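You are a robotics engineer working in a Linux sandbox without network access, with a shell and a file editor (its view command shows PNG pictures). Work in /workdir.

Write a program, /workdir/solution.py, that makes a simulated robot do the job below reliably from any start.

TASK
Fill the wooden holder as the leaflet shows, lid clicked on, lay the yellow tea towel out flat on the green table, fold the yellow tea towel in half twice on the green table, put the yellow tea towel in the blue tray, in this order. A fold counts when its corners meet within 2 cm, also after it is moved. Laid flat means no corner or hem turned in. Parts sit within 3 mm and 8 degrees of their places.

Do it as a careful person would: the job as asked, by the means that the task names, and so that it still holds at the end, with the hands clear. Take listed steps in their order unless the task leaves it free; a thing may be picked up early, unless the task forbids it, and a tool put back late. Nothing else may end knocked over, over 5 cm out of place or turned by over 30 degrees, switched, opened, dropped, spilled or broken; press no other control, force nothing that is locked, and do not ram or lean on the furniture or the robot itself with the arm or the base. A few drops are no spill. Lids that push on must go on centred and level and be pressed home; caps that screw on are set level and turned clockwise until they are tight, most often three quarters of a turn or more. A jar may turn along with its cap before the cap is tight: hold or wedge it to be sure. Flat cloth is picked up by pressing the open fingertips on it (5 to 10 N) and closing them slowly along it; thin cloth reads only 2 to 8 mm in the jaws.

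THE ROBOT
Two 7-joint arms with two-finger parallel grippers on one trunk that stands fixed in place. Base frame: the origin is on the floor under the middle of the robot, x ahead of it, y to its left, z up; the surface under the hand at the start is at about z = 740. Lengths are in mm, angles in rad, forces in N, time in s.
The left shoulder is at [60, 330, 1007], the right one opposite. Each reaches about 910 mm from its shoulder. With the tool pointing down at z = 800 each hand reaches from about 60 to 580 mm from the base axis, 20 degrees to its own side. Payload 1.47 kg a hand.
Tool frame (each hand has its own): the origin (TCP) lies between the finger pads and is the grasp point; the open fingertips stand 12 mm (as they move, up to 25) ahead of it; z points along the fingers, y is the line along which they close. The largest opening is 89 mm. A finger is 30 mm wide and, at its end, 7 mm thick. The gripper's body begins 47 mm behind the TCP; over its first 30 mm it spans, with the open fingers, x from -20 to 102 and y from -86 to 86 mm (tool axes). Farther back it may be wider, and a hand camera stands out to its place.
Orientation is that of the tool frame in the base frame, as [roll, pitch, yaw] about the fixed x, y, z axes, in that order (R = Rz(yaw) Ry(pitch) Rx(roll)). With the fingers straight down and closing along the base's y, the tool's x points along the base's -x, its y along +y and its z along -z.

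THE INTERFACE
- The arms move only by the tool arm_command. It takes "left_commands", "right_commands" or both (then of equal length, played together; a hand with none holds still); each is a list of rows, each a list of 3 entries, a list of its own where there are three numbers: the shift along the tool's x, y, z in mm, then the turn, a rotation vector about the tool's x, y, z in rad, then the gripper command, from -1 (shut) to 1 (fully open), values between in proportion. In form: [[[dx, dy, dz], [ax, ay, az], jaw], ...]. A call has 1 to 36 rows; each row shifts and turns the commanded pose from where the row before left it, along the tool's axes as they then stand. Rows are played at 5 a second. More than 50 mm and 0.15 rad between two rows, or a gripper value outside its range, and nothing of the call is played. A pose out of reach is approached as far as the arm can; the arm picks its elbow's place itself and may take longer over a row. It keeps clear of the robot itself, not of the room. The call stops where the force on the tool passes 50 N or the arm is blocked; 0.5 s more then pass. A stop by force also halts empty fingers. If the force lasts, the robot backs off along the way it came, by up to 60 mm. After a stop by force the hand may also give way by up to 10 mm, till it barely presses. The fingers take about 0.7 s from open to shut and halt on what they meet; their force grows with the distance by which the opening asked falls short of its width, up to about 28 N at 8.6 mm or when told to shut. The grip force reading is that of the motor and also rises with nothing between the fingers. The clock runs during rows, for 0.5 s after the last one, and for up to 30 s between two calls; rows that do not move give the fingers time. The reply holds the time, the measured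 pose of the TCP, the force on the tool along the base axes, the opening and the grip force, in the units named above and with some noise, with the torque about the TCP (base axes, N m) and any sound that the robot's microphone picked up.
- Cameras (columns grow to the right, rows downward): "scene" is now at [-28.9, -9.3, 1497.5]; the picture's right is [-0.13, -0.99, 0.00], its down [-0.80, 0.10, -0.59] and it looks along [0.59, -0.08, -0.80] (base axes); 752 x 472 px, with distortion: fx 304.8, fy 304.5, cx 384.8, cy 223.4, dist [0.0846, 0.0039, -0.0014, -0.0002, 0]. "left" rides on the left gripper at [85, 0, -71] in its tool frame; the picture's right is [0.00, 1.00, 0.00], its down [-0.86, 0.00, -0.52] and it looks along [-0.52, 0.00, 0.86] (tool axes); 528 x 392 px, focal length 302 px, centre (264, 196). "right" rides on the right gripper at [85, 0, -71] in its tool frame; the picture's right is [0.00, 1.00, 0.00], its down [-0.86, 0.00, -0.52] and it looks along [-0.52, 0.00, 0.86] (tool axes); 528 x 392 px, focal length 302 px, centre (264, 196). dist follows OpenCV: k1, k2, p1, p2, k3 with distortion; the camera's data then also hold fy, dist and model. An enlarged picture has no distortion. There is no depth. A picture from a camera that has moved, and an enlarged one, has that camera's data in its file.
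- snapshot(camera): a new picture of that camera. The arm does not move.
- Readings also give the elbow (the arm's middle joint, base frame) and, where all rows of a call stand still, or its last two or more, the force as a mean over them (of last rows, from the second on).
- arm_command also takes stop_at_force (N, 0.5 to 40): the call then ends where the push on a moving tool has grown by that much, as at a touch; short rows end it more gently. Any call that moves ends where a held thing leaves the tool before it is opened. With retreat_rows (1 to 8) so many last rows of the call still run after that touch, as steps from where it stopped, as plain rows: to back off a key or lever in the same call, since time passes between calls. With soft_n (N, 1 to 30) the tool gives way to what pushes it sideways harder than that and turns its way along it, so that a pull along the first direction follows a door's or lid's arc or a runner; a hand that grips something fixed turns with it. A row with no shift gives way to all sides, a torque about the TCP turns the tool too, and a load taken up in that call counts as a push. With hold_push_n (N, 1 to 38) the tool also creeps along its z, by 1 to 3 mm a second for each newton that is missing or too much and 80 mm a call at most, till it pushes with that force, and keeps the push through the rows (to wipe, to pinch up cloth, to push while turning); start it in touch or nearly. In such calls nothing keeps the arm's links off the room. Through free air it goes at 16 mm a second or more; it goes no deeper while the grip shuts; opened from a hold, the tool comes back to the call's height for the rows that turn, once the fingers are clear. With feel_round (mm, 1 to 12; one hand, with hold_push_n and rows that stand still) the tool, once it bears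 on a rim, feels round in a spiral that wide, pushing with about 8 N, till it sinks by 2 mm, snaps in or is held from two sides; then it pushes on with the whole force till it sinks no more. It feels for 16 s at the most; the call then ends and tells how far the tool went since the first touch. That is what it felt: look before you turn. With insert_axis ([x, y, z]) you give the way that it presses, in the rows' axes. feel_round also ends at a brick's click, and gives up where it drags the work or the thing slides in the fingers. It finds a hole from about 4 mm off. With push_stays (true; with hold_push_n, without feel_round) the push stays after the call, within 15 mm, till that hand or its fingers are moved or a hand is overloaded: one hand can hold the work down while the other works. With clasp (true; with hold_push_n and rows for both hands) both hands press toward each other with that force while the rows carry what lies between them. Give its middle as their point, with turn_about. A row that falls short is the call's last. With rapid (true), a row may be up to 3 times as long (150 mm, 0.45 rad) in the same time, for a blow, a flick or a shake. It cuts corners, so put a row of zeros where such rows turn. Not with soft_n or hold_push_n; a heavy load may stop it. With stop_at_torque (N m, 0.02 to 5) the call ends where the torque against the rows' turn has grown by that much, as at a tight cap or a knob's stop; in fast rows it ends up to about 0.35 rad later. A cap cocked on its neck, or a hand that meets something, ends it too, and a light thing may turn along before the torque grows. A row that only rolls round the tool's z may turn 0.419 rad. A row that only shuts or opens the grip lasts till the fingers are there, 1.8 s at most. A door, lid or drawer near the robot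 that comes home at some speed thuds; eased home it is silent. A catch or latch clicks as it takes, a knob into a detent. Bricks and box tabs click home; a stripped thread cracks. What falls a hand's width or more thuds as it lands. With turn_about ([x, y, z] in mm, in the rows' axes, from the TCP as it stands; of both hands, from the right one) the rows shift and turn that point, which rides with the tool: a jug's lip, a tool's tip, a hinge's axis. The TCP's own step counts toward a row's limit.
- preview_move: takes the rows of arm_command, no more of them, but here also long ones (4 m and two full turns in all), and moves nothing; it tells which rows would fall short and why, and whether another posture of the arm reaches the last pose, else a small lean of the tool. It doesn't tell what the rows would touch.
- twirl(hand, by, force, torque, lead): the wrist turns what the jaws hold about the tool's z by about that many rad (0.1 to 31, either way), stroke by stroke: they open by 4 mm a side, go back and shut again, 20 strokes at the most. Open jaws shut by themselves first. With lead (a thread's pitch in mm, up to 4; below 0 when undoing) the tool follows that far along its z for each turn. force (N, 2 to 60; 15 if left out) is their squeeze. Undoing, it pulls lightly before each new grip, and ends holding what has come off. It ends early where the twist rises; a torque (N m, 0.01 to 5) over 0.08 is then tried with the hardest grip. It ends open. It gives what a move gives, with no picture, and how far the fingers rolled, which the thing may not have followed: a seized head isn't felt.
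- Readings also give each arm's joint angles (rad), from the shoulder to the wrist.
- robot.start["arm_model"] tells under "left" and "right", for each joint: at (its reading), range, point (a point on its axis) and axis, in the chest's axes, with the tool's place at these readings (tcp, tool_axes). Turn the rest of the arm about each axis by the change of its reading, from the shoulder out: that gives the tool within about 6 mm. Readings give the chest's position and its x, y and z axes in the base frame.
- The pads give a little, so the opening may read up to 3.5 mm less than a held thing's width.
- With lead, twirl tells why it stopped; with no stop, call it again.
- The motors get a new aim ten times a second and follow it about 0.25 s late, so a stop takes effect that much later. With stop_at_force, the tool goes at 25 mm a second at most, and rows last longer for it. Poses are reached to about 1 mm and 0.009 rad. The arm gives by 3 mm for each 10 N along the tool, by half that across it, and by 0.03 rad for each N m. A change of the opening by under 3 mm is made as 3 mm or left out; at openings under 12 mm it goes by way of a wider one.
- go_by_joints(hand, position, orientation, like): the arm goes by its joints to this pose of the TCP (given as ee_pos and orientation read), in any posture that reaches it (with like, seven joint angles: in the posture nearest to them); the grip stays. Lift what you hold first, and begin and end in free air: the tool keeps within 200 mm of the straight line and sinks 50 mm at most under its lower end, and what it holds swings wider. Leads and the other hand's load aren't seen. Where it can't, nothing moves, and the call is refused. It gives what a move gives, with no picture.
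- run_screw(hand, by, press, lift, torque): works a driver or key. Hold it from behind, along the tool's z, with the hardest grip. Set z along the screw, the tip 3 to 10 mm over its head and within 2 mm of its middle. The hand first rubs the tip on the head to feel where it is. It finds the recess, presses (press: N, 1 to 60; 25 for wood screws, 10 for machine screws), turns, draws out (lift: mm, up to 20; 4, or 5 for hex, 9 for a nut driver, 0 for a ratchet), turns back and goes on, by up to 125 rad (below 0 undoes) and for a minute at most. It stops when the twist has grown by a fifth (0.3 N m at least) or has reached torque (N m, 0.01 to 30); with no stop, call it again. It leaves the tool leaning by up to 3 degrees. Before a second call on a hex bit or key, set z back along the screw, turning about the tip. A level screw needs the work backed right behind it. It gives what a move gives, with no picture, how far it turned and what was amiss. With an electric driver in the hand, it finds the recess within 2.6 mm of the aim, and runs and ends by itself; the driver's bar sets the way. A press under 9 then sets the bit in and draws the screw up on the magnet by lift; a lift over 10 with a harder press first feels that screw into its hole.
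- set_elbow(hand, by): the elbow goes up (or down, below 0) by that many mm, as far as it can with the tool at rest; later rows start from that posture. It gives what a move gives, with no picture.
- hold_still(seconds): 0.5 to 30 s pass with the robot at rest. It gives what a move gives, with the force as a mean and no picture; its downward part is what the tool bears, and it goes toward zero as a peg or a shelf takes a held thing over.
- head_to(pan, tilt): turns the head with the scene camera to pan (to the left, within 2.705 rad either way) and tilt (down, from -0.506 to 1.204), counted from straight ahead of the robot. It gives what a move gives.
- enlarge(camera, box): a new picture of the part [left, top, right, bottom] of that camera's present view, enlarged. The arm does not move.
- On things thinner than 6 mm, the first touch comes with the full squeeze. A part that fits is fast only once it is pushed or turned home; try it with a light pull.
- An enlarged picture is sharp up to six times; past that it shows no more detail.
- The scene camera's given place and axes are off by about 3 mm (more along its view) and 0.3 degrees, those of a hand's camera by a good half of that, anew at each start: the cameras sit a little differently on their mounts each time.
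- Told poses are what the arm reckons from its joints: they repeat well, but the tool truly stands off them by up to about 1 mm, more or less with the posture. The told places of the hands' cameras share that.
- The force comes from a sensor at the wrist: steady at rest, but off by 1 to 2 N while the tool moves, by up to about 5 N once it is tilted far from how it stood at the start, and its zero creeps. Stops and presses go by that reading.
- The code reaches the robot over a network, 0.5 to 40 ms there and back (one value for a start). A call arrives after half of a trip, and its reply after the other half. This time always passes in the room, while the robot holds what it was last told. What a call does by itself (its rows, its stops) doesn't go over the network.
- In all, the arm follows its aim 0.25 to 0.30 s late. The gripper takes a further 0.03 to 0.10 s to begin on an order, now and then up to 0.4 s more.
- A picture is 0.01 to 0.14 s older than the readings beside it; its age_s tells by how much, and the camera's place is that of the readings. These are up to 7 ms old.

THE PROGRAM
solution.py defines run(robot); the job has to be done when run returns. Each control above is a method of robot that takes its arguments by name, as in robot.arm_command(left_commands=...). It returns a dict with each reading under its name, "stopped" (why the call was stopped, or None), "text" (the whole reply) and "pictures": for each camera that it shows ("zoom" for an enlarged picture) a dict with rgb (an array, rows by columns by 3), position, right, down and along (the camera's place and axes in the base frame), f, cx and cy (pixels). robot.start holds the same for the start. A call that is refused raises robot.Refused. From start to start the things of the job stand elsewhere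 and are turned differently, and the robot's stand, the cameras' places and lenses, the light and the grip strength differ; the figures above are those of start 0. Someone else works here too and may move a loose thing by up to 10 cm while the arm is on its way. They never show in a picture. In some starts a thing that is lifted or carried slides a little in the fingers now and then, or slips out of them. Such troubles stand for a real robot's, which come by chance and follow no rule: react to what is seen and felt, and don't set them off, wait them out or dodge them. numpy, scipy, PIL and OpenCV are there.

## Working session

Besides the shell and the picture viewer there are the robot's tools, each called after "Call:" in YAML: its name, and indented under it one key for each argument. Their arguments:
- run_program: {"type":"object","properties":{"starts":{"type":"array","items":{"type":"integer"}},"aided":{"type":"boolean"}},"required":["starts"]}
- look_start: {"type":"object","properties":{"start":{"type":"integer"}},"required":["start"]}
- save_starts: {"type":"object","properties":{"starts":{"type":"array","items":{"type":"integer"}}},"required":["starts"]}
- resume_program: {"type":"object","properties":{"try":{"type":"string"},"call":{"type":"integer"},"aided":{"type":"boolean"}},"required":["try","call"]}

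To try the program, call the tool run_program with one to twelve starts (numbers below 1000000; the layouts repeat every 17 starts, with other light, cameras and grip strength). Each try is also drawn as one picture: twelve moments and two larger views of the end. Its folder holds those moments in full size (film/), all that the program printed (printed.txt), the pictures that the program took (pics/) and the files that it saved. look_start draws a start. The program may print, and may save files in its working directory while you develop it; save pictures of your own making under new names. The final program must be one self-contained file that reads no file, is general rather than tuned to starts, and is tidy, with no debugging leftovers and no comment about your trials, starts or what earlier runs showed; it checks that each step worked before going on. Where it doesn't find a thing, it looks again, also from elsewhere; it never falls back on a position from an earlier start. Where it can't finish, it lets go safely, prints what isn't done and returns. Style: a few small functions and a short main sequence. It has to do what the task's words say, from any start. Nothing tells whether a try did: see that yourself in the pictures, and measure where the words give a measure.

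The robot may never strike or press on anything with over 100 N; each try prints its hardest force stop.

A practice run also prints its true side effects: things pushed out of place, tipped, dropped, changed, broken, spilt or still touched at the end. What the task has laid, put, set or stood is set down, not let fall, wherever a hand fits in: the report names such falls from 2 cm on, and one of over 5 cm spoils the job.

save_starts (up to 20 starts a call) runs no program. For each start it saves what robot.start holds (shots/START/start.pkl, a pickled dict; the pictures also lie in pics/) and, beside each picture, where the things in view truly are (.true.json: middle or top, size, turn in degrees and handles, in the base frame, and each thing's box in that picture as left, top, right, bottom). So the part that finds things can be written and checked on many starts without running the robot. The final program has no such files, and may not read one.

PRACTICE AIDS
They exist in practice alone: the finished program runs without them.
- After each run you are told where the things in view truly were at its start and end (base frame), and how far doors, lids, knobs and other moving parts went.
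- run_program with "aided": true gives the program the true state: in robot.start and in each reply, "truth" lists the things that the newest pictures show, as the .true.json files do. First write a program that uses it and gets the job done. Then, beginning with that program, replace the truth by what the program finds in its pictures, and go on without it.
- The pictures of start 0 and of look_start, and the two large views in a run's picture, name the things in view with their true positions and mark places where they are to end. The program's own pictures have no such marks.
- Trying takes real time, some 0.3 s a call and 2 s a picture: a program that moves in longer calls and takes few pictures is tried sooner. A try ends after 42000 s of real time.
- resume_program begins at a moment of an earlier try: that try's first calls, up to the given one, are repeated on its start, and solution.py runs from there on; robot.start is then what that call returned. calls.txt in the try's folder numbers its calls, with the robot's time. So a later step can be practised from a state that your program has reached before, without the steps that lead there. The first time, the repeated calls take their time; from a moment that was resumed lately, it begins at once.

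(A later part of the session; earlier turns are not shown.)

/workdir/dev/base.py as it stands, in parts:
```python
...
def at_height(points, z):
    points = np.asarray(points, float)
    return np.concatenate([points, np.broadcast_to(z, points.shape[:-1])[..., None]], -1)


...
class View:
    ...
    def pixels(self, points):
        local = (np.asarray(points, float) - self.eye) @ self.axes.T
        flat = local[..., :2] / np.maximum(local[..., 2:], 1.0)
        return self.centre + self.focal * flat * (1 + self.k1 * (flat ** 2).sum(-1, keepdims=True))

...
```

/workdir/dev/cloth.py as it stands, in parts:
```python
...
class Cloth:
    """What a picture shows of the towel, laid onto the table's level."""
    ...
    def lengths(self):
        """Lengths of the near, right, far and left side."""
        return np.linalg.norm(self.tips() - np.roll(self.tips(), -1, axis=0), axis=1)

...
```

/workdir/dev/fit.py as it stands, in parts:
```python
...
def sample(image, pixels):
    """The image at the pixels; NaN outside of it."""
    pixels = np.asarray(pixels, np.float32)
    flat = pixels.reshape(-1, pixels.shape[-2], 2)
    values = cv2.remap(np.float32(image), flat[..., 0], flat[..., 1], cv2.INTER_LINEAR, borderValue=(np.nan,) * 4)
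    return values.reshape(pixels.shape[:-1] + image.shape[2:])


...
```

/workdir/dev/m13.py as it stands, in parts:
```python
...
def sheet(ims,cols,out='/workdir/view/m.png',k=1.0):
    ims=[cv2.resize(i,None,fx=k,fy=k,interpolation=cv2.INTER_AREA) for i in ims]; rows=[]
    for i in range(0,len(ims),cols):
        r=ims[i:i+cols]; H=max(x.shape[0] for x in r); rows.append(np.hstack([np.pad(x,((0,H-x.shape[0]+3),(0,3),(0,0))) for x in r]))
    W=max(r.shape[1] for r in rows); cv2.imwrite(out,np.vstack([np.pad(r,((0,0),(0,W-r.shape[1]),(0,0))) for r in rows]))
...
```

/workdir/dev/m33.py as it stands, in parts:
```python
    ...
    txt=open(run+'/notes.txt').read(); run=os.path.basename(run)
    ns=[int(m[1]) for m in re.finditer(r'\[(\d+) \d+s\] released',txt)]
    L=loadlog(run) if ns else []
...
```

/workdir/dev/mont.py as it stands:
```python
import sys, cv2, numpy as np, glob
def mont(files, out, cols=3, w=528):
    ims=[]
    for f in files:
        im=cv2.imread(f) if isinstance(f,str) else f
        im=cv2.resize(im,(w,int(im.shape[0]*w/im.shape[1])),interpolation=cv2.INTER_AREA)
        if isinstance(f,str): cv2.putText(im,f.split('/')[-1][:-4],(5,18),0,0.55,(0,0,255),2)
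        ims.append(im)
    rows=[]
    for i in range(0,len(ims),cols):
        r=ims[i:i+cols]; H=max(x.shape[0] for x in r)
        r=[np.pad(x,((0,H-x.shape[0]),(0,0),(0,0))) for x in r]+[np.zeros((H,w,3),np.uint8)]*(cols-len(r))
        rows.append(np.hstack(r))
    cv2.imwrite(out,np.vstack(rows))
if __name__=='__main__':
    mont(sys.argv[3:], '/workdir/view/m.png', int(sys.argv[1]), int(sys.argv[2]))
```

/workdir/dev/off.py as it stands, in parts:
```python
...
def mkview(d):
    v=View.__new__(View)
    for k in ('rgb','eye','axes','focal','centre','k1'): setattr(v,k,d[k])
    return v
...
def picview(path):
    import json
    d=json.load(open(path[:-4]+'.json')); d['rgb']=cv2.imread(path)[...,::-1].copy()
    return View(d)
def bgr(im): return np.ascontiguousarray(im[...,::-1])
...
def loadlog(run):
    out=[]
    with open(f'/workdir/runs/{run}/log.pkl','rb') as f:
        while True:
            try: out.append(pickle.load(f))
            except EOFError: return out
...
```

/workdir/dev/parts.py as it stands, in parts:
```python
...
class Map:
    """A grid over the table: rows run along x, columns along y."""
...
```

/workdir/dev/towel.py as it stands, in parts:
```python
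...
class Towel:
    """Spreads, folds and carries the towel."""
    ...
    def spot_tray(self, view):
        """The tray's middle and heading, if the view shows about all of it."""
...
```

```bash
cd /workdir; ls runs | tail -20; grep -n -E "NUDGED|SLID|place|leeway|released|STAGE|folded\?" runs/085_start154/notes.txt | cut -c1-220 | head -80; cat dev/m28.py dev/m19.py dev/off.py
```

```text
079_start139
080_start139
081_start139
082_start4
083_start139
084_start139
085_start148
085_start149
085_start151
085_start153
085_start154
085_start155
085_start157
085_start159
085_start160
085_start161
085_start162
085_start163
086_start9
087_start9
79:[217 262s] folded? 0 False [0.03, 0.05, 0.11, 0.56] 6307.81
83:[224 273s] folded? 0 False [0.08, 0.04, 0.11, 0.58] 6159.38
84:[224 273s] place [563.69 -10.  ] 0.0 -23.89
85:[227 282s] NUDGED (array([ 610.42, -294.33]), np.float64(-0.2860515014492435)) [-21.17 -68.85   0.2   -0.    -0.     0.  ] [0.8 2.  1. ]
93:[255 342s] folded? 0 False [0.72, 0.39, 0.0, 0.05] 5757.81
99:[275 399s] folded? 0 False [0.09, 0.72, 0.21, 0.13] 1429.69
105:[293 450s] folded? 0 False [0.72, 0.17, 0.09, 0.6] 3695.31
111:[313 515s] folded? 0 False [0.66, 0.11, 0.38, 0.35] 575.0
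117:[331 573s] folded? 0 False [0.51, 0.24, 0.12, 0.65] 1957.81
123:[351 632s] folded? 0 False [0.52, 0.75, 0.18, 0.29] 335.94
129:[371 693s] folded? 0 False [0.64, 0.7, 0.38, 0.27] 1918.75
133:[381 721s] released
134:[381 721s] place [558.69 -20.  ] 0.03 -6.48
137:[392 748s] place [563.69 -20.  ] -0.1 -5.99
138:[392 748s] leeway [-40.] [-5.99]
139:[399 764s] SLID [133.46   2.52  -0.13] [array([ 1.02, -1.26,  1.6 ,  0.  ,  0.  , -0.01]), array([0.93, 1.64, 0.9 , 0.  , 0.01, 0.01])] [array([-1.7,  0.6,  8.5]), array([-1.6,  0.7,  7.9])]
141:[406 772s] place [558.69 -20.  ] 0.03 -6.48
142:[406 772s] leeway [-40.] [-6.48]
143:[413 787s] SLID [37.46 -0.73  0.15] [array([-0.09, -2.91,  1.4 , -0.  , -0.  ,  0.  ]), array([0.5 , 1.25, 1.  , 0.  , 0.  , 0.  ])] [array([-1.3, -1.1,  7.9]), array([-1.5,  0.8,  8.3])]
145:[420 794s] folded? 0 False [0.66, 0.51, 0.2, 0.58] 1126.56
151:[440 849s] folded? 0 False [0.75, 0.4, 0.09, 0.31] 1579.69
155:[450 884s] released
156:[450 884s] place [558.69 -20.  ] 0.03 -6.48
159:[461 909s] place [563.69 -20.  ] -0.1 -5.99
160:[461 909s] leeway [-40.] [-5.99]
161:[468 924s] SLID [133.74   4.51  -0.15] [array([ 0.94, -2.02,  1.8 , -0.  ,  0.  , -0.  ]), array([ 0.91,  1.12,  0.8 ,  0.  ,  0.01, -0.  ])] [array([-1.9, -0.2,  8.4]), array([-0.8,  0.2,  7.2])]
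163:[475 932s] place [558.69 -20.  ] 0.07 -4.96
164:[475 932s] leeway [-12.37] [-4.96]
165:[482 947s] SLID [9.54 2.96 0.19] [array([ 2.85, -2.1 ,  1.6 , -0.  ,  0.01, -0.  ]), array([1.17, 1.42, 1.  , 0.  , 0.01, 0.  ])] [array([ 1.8, -0.7,  8.3]), array([-1. ,  0.1,  8.6])]
167:[489 955s] folded? 0 False [0.74, 0.12, 0.22, 0.46] 865.62
173:[507 1014s] folded? 0 False [0.69, 0.47, 0.2, 0.2] 1840.62
177:[517 1049s] released
178:[517 1049s] place [558.69 -20.  ] 0.07 -4.96
181:[528 1076s] place [558.69 -20.  ] 0.07 -4.96
182:[528 1076s] leeway [-40.] [-4.96]
183:[535 1091s] SLID [129.06   9.52   0.  ] [array([ 1.69, -1.92,  1.6 , -0.  ,  0.  , -0.01]), array([ 1.82,  1.08,  0.9 , -0.  , -0.  ,  0.01])] [array([-1.7, -0.4,  8.4]), array([-0.6,  0.6,  7.6])]
185:[542 1099s] place [558.69 -20.  ] 0.07 -4.96
186:[542 1099s] leeway [-0.12] [-4.96]
187:[549 1111s] SLID [6.25 2.69 0.02] [array([ 0.96, -1.55,  1.5 , -0.01,  0.01,  0.  ]), array([ 1.46,  0.24,  1.  , -0.  ,  0.  ,  0.  ])] [array([-1.1, -1.1,  7.4]), array([-1.2,  0.3,  7.7])]
189:[556 1119s] folded? 0 False [0.68, 0.21, 0.56, 0.6] 475.0
195:[574 1176s] folded? 0 False [0.61, 0.12, 0.1, 0.57] 2435.94
201:[594 1236s] folded? 0 False [0.64, 0.6, 0.14, 0.64] 17.19
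207:[613 1287s] folded? 0 False [0.59, 0.5, 0.54, 0.58] 1420.31
211:[623 1316s] released
212:[623 1316s] place [558.69 -20.  ] 0.07 -4.96
215:[634 1342s] place [558.69 -20.  ] 0.07 -5.29
216:[634 1342s] leeway [-40.] [-5.29]
217:[641 1358s] SLID [117.32 -11.48  -0.06] [array([ 0.42, -1.47,  1.6 , -0.  , -0.  ,  0.  ]), array([1.15, 0.84, 1.1 , 0.  , 0.  , 0.  ])] [array([-1.1,  0.2,  6.6]), array([-1.3,  1.5,  7.8])]
219:[648 1366s] folded? 0 False [0.23, 0.56, 0.6, 0.04] 2606.25
from m13 import *
import re
# usage: m28.py cols scale run[:lo:hi] : observations with the holds that were chosen
ims=[]
for a in sys.argv[3:]:
    run,*rng=a.split(':'); lo,hi=(int(rng[0]),int(rng[1])) if rng else (0,9999)
    holds={int(m[1]):m[2] for m in re.finditer(r'\[(\d+) \d+s\] HOLD (.*)',open(f'/workdir/runs/{run}/notes.txt').read())}
    for d in loadlog(run):
        if 'low' in d and lo<=d['n']<=hi:
            v=mkview(d); c=Cloth(v,d['low'],d['high']); g=c.grid
            im=np.uint8(np.nan_to_num(sample(v.rgb,v.pixels(at_height(g.xy,741)))))[...,::-1].copy()
            def px(p): return tuple(int(x) for x in ((np.array(p[:2])-g.low)/g.cell)[::-1].round())
            for k in c.corners:
                if k.quality>TRUE_CORNER: cv2.circle(im,px(k.xy),10,(255,255,255),2)
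            if d.get('truth'):
                for p in d['truth']['own_corners']: cv2.circle(im,px(p),3,(0,0,0),-1)
            h=holds.get(d['n'],''); w=h.split()
            for m in re.finditer(r'([lr])\d\.\d \[(\S+), (\S+)\]',h): cv2.circle(im,px((float(m[2]),float(m[3]))),8,(0,0,255) if m[1]=='r' else (255,0,0),-1)
            im=im[::-1,::-1].copy(); cv2.putText(im,f"{run[9:]}:{d['n']} "+(('Z' if w[1]=='same' else 'B' if w[0]=='hem' else 'L')+w[2].strip('-') if w else d['tag'][:5]),(3,24),0,.9,(255,255,255),2); ims.append(im)
sheet(ims,int(sys.argv[1]),k=float(sys.argv[2]))
from off import *
# usage: m19.py cols width run:lo:hi[:tagprefix] ... : raw kept pictures
ims=[]
for a in sys.argv[3:]:
    run,lo,hi,*tag=a.split(':')
    for d in loadlog(run):
        if int(lo)<=d['n']<=int(hi) and 'rgb' in d and (not tag or any(d['tag'].startswith(t) for t in tag[0].split(','))):
            im=bgr(d['rgb'])
            if d['tag'].startswith('peek') and im.shape[1]>700: im=cv2.resize(im[40:400,150:630],None,fx=1.5,fy=1.5,interpolation=cv2.INTER_CUBIC)
            cv2.putText(im,f"{run[9:]}:{d['n']} {d['tag']}",(5,22),0,.7,(0,0,255),2); ims.append(im)
mont(ims,'/workdir/view/m.png',int(sys.argv[1]),int(sys.argv[2]))
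import pickle, sys, glob, os, time
sys.path.insert(0,'/workdir/dev')
from mont import mont
for _f in ('base','fit','parts','holder','cloth','towel'):
    if os.path.exists(f'/workdir/dev/{_f}.py'): exec(compile(open(f'/workdir/dev/{_f}.py').read(),_f+'.py','exec'))
def mkview(d):
    v=View.__new__(View)
    for k in ('rgb','eye','axes','focal','centre','k1'): setattr(v,k,d[k])
    return v
def load(run):
    return pickle.load(open(f'/workdir/runs/{run}/log.pkl','rb'))
def picview(path):
    import json
    d=json.load(open(path[:-4]+'.json')); d['rgb']=cv2.imread(path)[...,::-1].copy()
    return View(d)
def bgr(im): return np.ascontiguousarray(im[...,::-1])
def rectify(v,c,half,z,res,yaw=0):
    hx,hy=(half,half) if np.isscalar(half) else half
    xs=np.arange(-hx,hx,res)+res/2; ys=np.arange(-hy,hy,res)+res/2
    G=np.stack(np.meshgrid(xs,-ys),-1)
    P=at_height(turned(G,yaw)+np.array(c[:2]),z)
    px=v.pixels(P).astype(np.float32)
    return cv2.remap(v.rgb,px[...,0],px[...,1],cv2.INTER_CUBIC)
def dots(im,px,col=(0,255,255),k=1):
    for u,v in np.reshape(px,(-1,2)):
        if abs(u)<5000 and abs(v)<5000: cv2.circle(im,(int(round(((u+.5)*k-.5)*16)),int(round(((v+.5)*k-.5)*16))),12,col,-1,cv2.LINE_AA,4)
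    return im
np.set_printoptions(precision=2,suppress=True,linewidth=170)
def loadlog(run):
    out=[]
    with open(f'/workdir/runs/{run}/log.pkl','rb') as f:
        while True:
            try: out.append(pickle.load(f))
            except EOFError: return out
def note(*a): print(*[round(float(x), 2) if isinstance(x, (float, np.floating)) else x for x in a])
def keep(*a,**k): pass
```

```bash
cd /workdir/dev; cat > m54.py <<'E'
from off import *
# tray place over time, from the scene pictures of a run
run=sys.argv[1]
fs=sorted(glob.glob(f'/workdir/runs/{run}/pics/*_scene.png'))
t=Towel.__new__(Towel); t.grid=Map((250,-750),(1100,600),4); last=None; ims=[]
for f in fs:
    v=picview(f); r=t.spot_tray(v)
    if r and (last is None or np.linalg.norm(r[0]-last[0])>6 or abs(r[1]-last[1])>0.03):
        print(f[-14:], r); last=r; ims.append(bgr(v.rgb))
mont(ims[:6],'/workdir/view/m.png',2,1500)
E
python3 m54.py 085_start154; ls ../runs | grep -E "start(137|120|103|86|69|52|35|18|1)$"; python3 m54.py $(ls ../runs | grep start137 | tail -1); tail -5 ../runs/085_start154/calls.txt | cut -c1-200; ls ../runs/085_start154
```

```text
/000_scene.png (array([ 612.99, -298.63]), np.float64(-0.2847304497457126))
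/263_scene.png (array([ 594.17, -333.68]), np.float64(-0.1746722659817148))
/281_scene.png (array([ 514., -304.]), np.float64(0.0))
003_start1
005_start1
008_start1
009_start1
010_start1
026_start18
029_start35
033_start52
034_start69
039_start86
042_start103
050_start120
071_start137
/000_scene.png (array([ 615.31, -286.54]), np.float64(-0.2662520321589492))
/285_scene.png (array([ 596.94, -325.81]), np.float64(-0.1798535171320106))
/303_scene.png (array([ 512.98, -300.41]), np.float64(0.037020159616281134))
/313_scene.png (array([ 514., -304.]), np.float64(0.0))
/325_scene.png (array([ 513.13, -300.48]), np.float64(0.037020145007654603))
/511_scene.png (array([ 514., -308.]), np.float64(0.0))
/532_scene.png (array([ 513.67, -302.01]), np.float64(0.03332102206235299))
/584_scene.png (array([ 514., -306.]), np.float64(0.0))
/604_scene.png (array([ 513.42, -302.69]), np.float64(0.033321028608385816))
/693_scene.png (array([ 514., -306.]), np.float64(0.0))
/734_scene.png (array([ 513.43, -302.02]), np.float64(0.03569908463008242))
644 1363.0 s go_by_joints
645 1363.9 s arm_command
646 1366.2 s go_by_joints
647 1366.3 s snapshot
648 1366.4 s enlarge
calls.txt
film
film.png
log.pkl
notes.txt
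pics
printed.txt
solution.py
```

```bash
cd /workdir/dev; ls ../runs/085_start154/pics | awk -F_ '$1>=250 && $1<=300' | tr '\n' ' '; sed -n 84,93p ../runs/085_start154/notes.txt | cut -c1-260; python3 - <<'E'
from off import *
fs=[f for f in sorted(glob.glob('/workdir/runs/085_start154/pics/*_scene.png')) if 255<=int(f[-13:-10])<=295]
ims=[]
for f in fs:
    im=cv2.imread(f); cv2.putText(im,f[-13:],(5,22),0,.7,(0,0,255),2); ims.append(im)
mont(ims[:6],'/workdir/view/m.png',2,1500)
E
```

```text
250_zoom.json 250_zoom.png 256_scene.json 256_scene.png 257_zoom.json 257_zoom.png 263_scene.json 263_scene.png 264_zoom.json 264_zoom.png 281_scene.json 281_scene.png 290_scene.json 290_scene.png 291_zoom.json 291_zoom.png [224 273s] place [563.69 -10.  ] 0.0 -23.89
[227 282s] NUDGED (array([ 610.42, -294.33]), np.float64(-0.2860515014492435)) [-21.17 -68.85   0.2   -0.    -0.     0.  ] [0.8 2.  1. ]
[231 285s] OBSERVE area 49 [164. 318. 185. 299.] [0.55, 0.1, 0.09, 0.08, 0.08] [[482, -48, 741], [494, -192, 755], [757, 0, 741], [674, 132, 743]] open 0.34 top 794.0 sides [145. 326. 156. 263.] diag [279. 371.]
[231 285s] HOLD loose flip - 2.26 l0.6 [667.0, 102.0] miss 30 r0.1 [472.0, -60.0] miss 15
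[236 301s] PINCHED right 56 0 8 ok [4.4] [-0.3   0.01  0.  ]
[242 315s] PINCHED left 46 0 8 ok [2.4] [-1.74  0.   -0.  ]
[246 324s]   stretched 264.31 250 [[378, -223, 1135], [479, -201, 1043], [450, -34, 947], [447, 86, 1225]] open 0.16 top 1232.0 sides [138. 195. 303. 329.] diag [276. 341.]
[248 334s]    release at [array([648.61,  65.8 ,  39.8 ]), array([ 649.71, -197.85,   41.8 ])]
[255 342s] OBSERVE area 72 [306. 152. 315. 289.] [0.72, 0.39, 0.05] [[550, -240, 748], [527, -204, 753], [421, -64, 741], [645, 83, 747]] open 0.44 top 809.0 sides [ 43. 176. 268. 337.] diag [218. 310.]
[255 342s] folded? 0 False [0.72, 0.39, 0.0, 0.05] 5757.81
```

View /workdir/view/m.png

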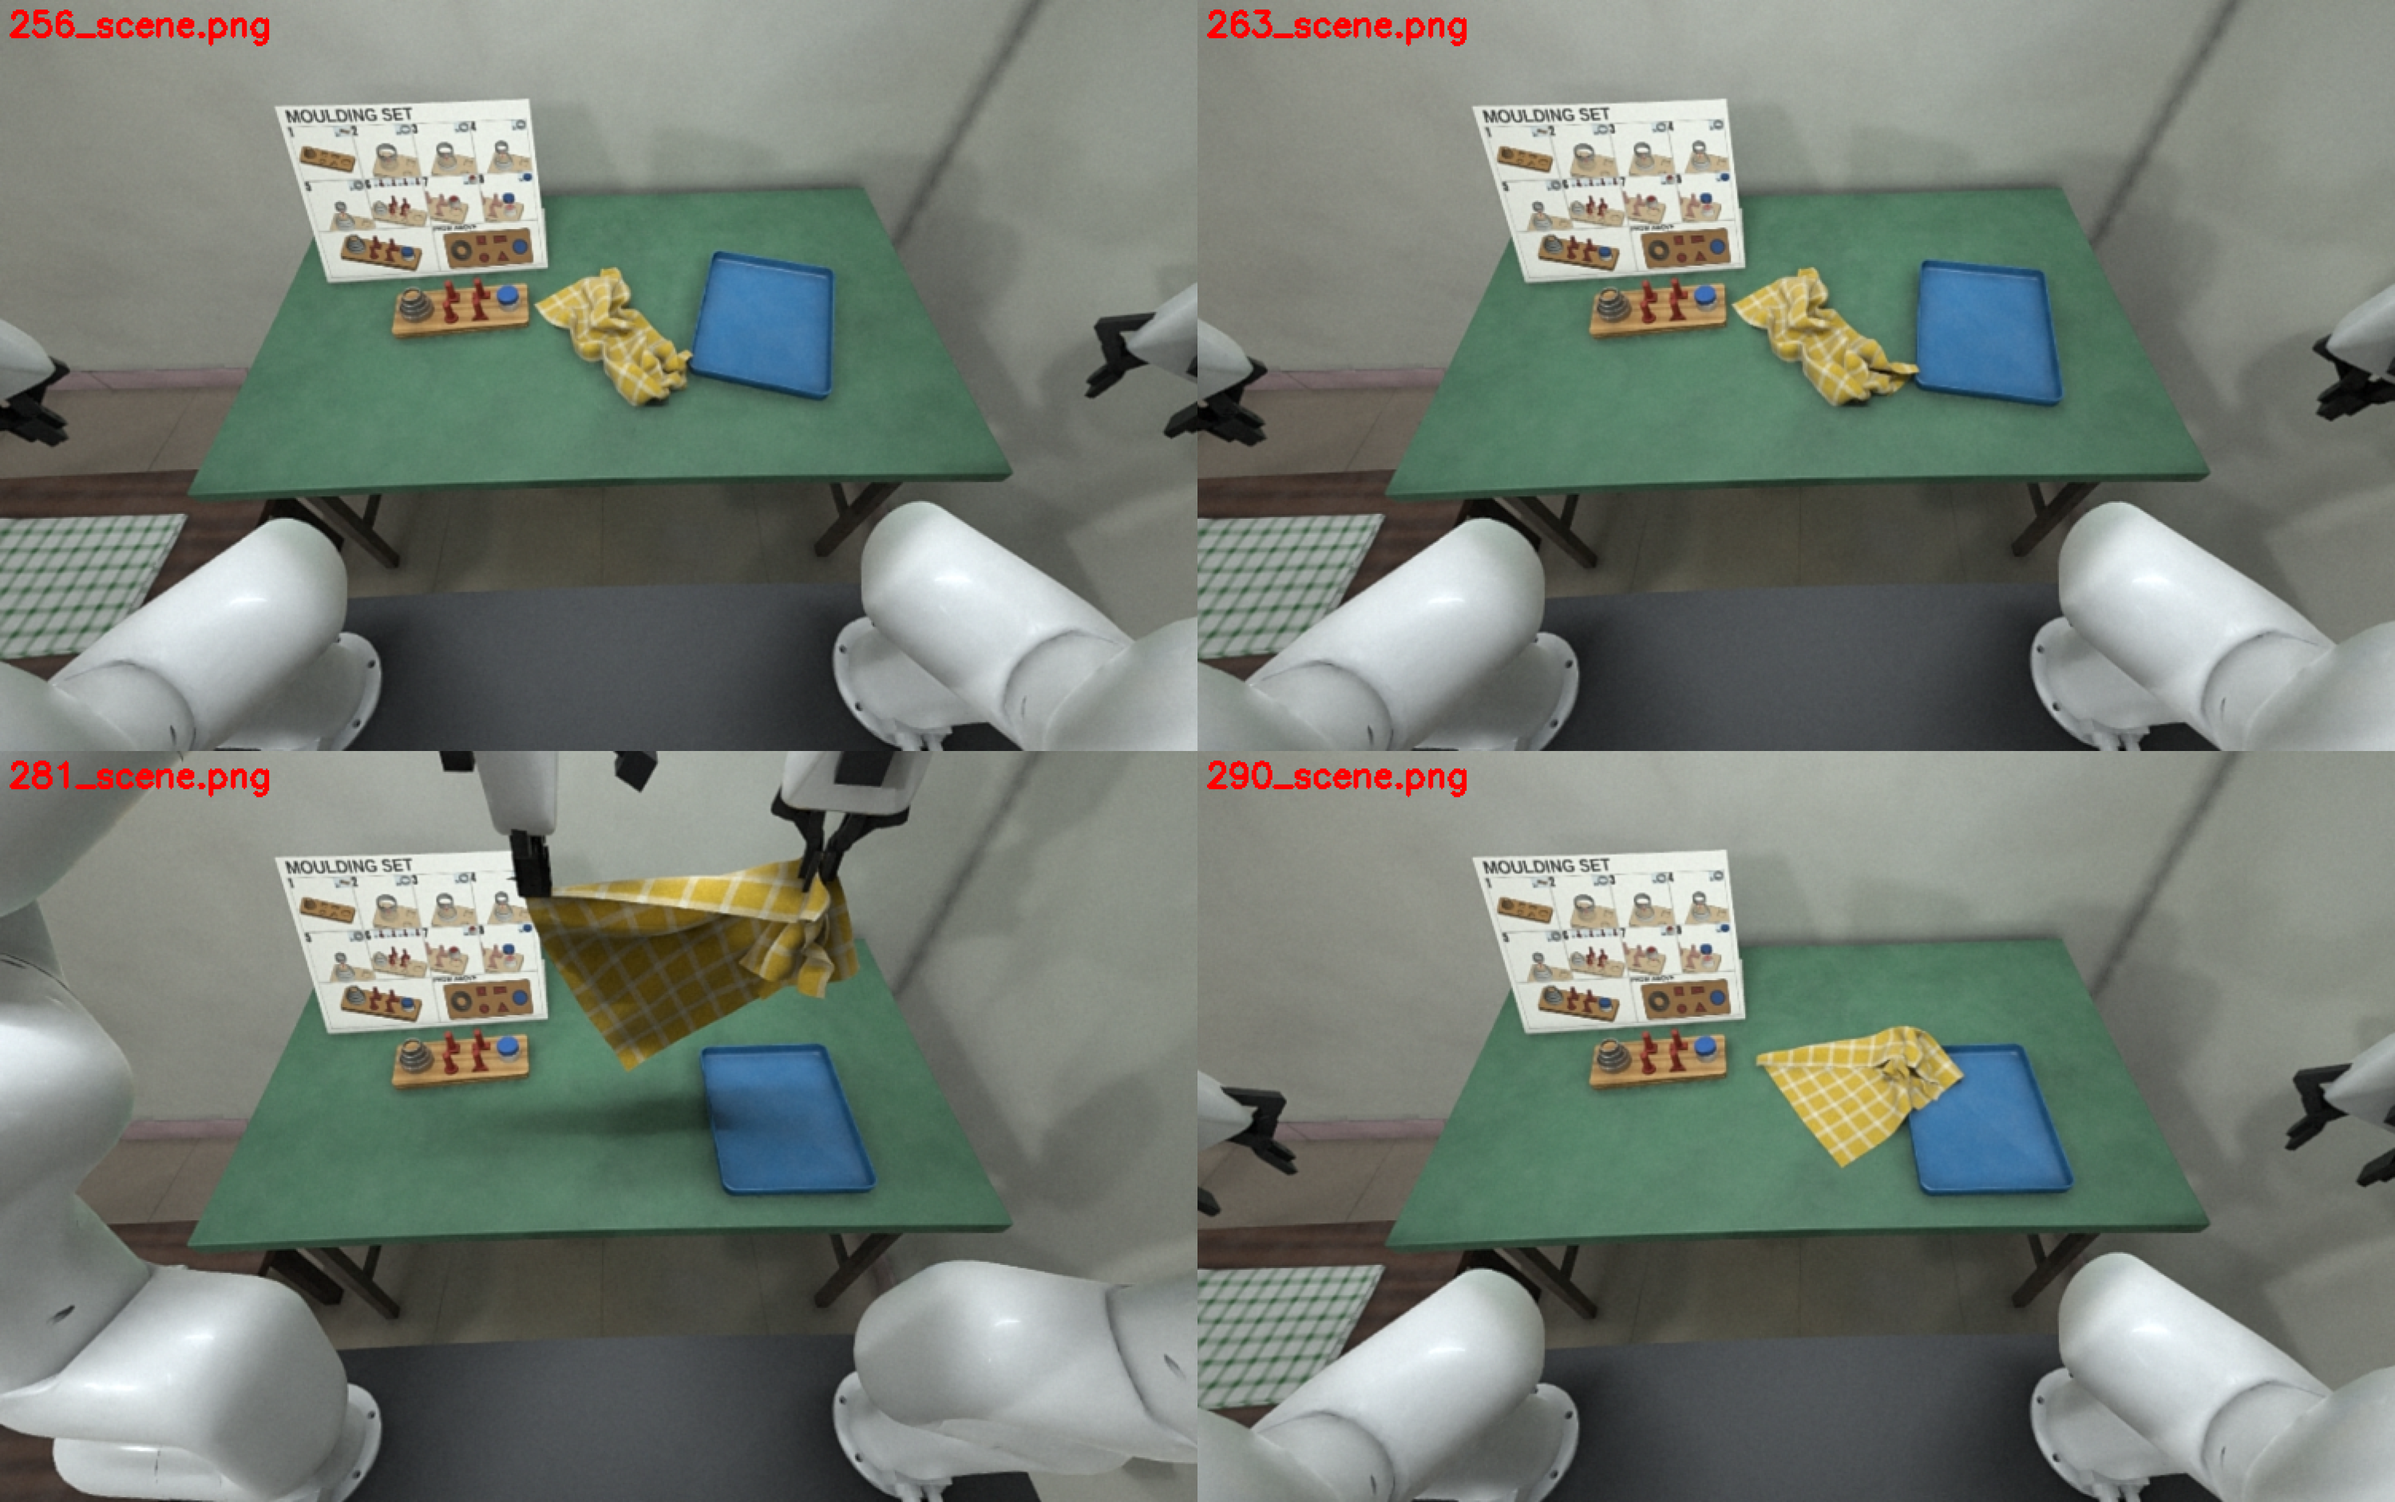

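```bash
cd /workdir/dev; for r in 157 161; do grep -n -E "SLID|released|folded\? 0" ../runs/085_start$r/notes.txt | cut -c1-110 | grep -A2 -E "released" ; done; cat > m55.py <<'E'
from m13 import *
import re
# the observations before and after each slide that follows a flat lay
ims=[]
for run in sorted(r for p in sys.argv[3:] for r in glob.glob('/workdir/runs/'+p+'*')):
    run=os.path.basename(run); txt=open(f'/workdir/runs/{run}/notes.txt').read()
    rel=[int(m[1]) for m in re.finditer(r'\[(\d+) \d+s\] released',txt)]
    obs=[d for d in loadlog(run) if 'low' in d]
    for n in rel:
        for d in [d for d in obs if n<d['n']<n+42][:2]:
            v=mkview(d); g=Map((d['low'][0],d['low'][1]),(d['low'][0]+560,d['low'][1]+420),1.25)
            im=np.uint8(np.nan_to_num(sample(v.rgb,v.pixels(at_height(g.xy,741)))))[::-1,::-1,::-1].copy()
            c=Cloth(v,d['low'],d['high'])
            cv2.putText(im,f"{run[9:]}:{d['n']} {c.lengths()[[3,1]].round()}",(3,18),0,.6,(255,255,255),2); ims.append(im)
sheet(ims,int(sys.argv[1]),k=float(sys.argv[2]))
E
python3 m55.py 6 0.9 085_start157 085_start161 085_start148 085_start149 >/dev/null
```

```text
184:[555 1174s] released
190:[573 1214s] SLID [150.66  -5.76  -0.06] [array([ 1.62, -0.23,  0.43, -0.  , -0.  ,  0.  ]), array([1.59, 0
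192:[580 1224s] folded? 0 False [0.71, 0.68, 0.31, 0.16] 79.69
--
202:[610 1309s] released
208:[628 1350s] SLID [147.98 -15.02  -0.08] [array([ 1.01,  0.27,  0.63,  0.  ,  0.01, -0.  ]), array([ 1.65, 
210:[635 1360s] folded? 0 False [0.44, 0.55, 0.66, 0.65] 40.62
122:[345 615s] released
128:[363 654s] SLID [101.74   4.6    0.05] [array([-0.43, -1.35,  1.1 , -0.01,  0.  ,  0.  ]), array([ 0.43,  
130:[370 661s] folded? 0 False [0.71, 0.71, 0.44, 0.61] 21.88
--
142:[398 742s] released
148:[416 782s] SLID [105.23  -6.19  -0.05] [array([ 2.11, -1.04,  1.1 , -0.  ,  0.01, -0.  ]), array([ 0.48,  
152:[423 789s] folded? 0 True [0.69, 0.57, 0.57, 0.54] 0.0
--
216:[578 1137s] released
222:[596 1177s] SLID [120.36   1.66   0.04] [array([ 0.88, -1.92,  1.  , -0.  ,  0.01,  0.  ]), array([ 0.29, 
226:[603 1186s] folded? 0 True [0.65, 0.58, 0.6, 0.63] 0.0
```

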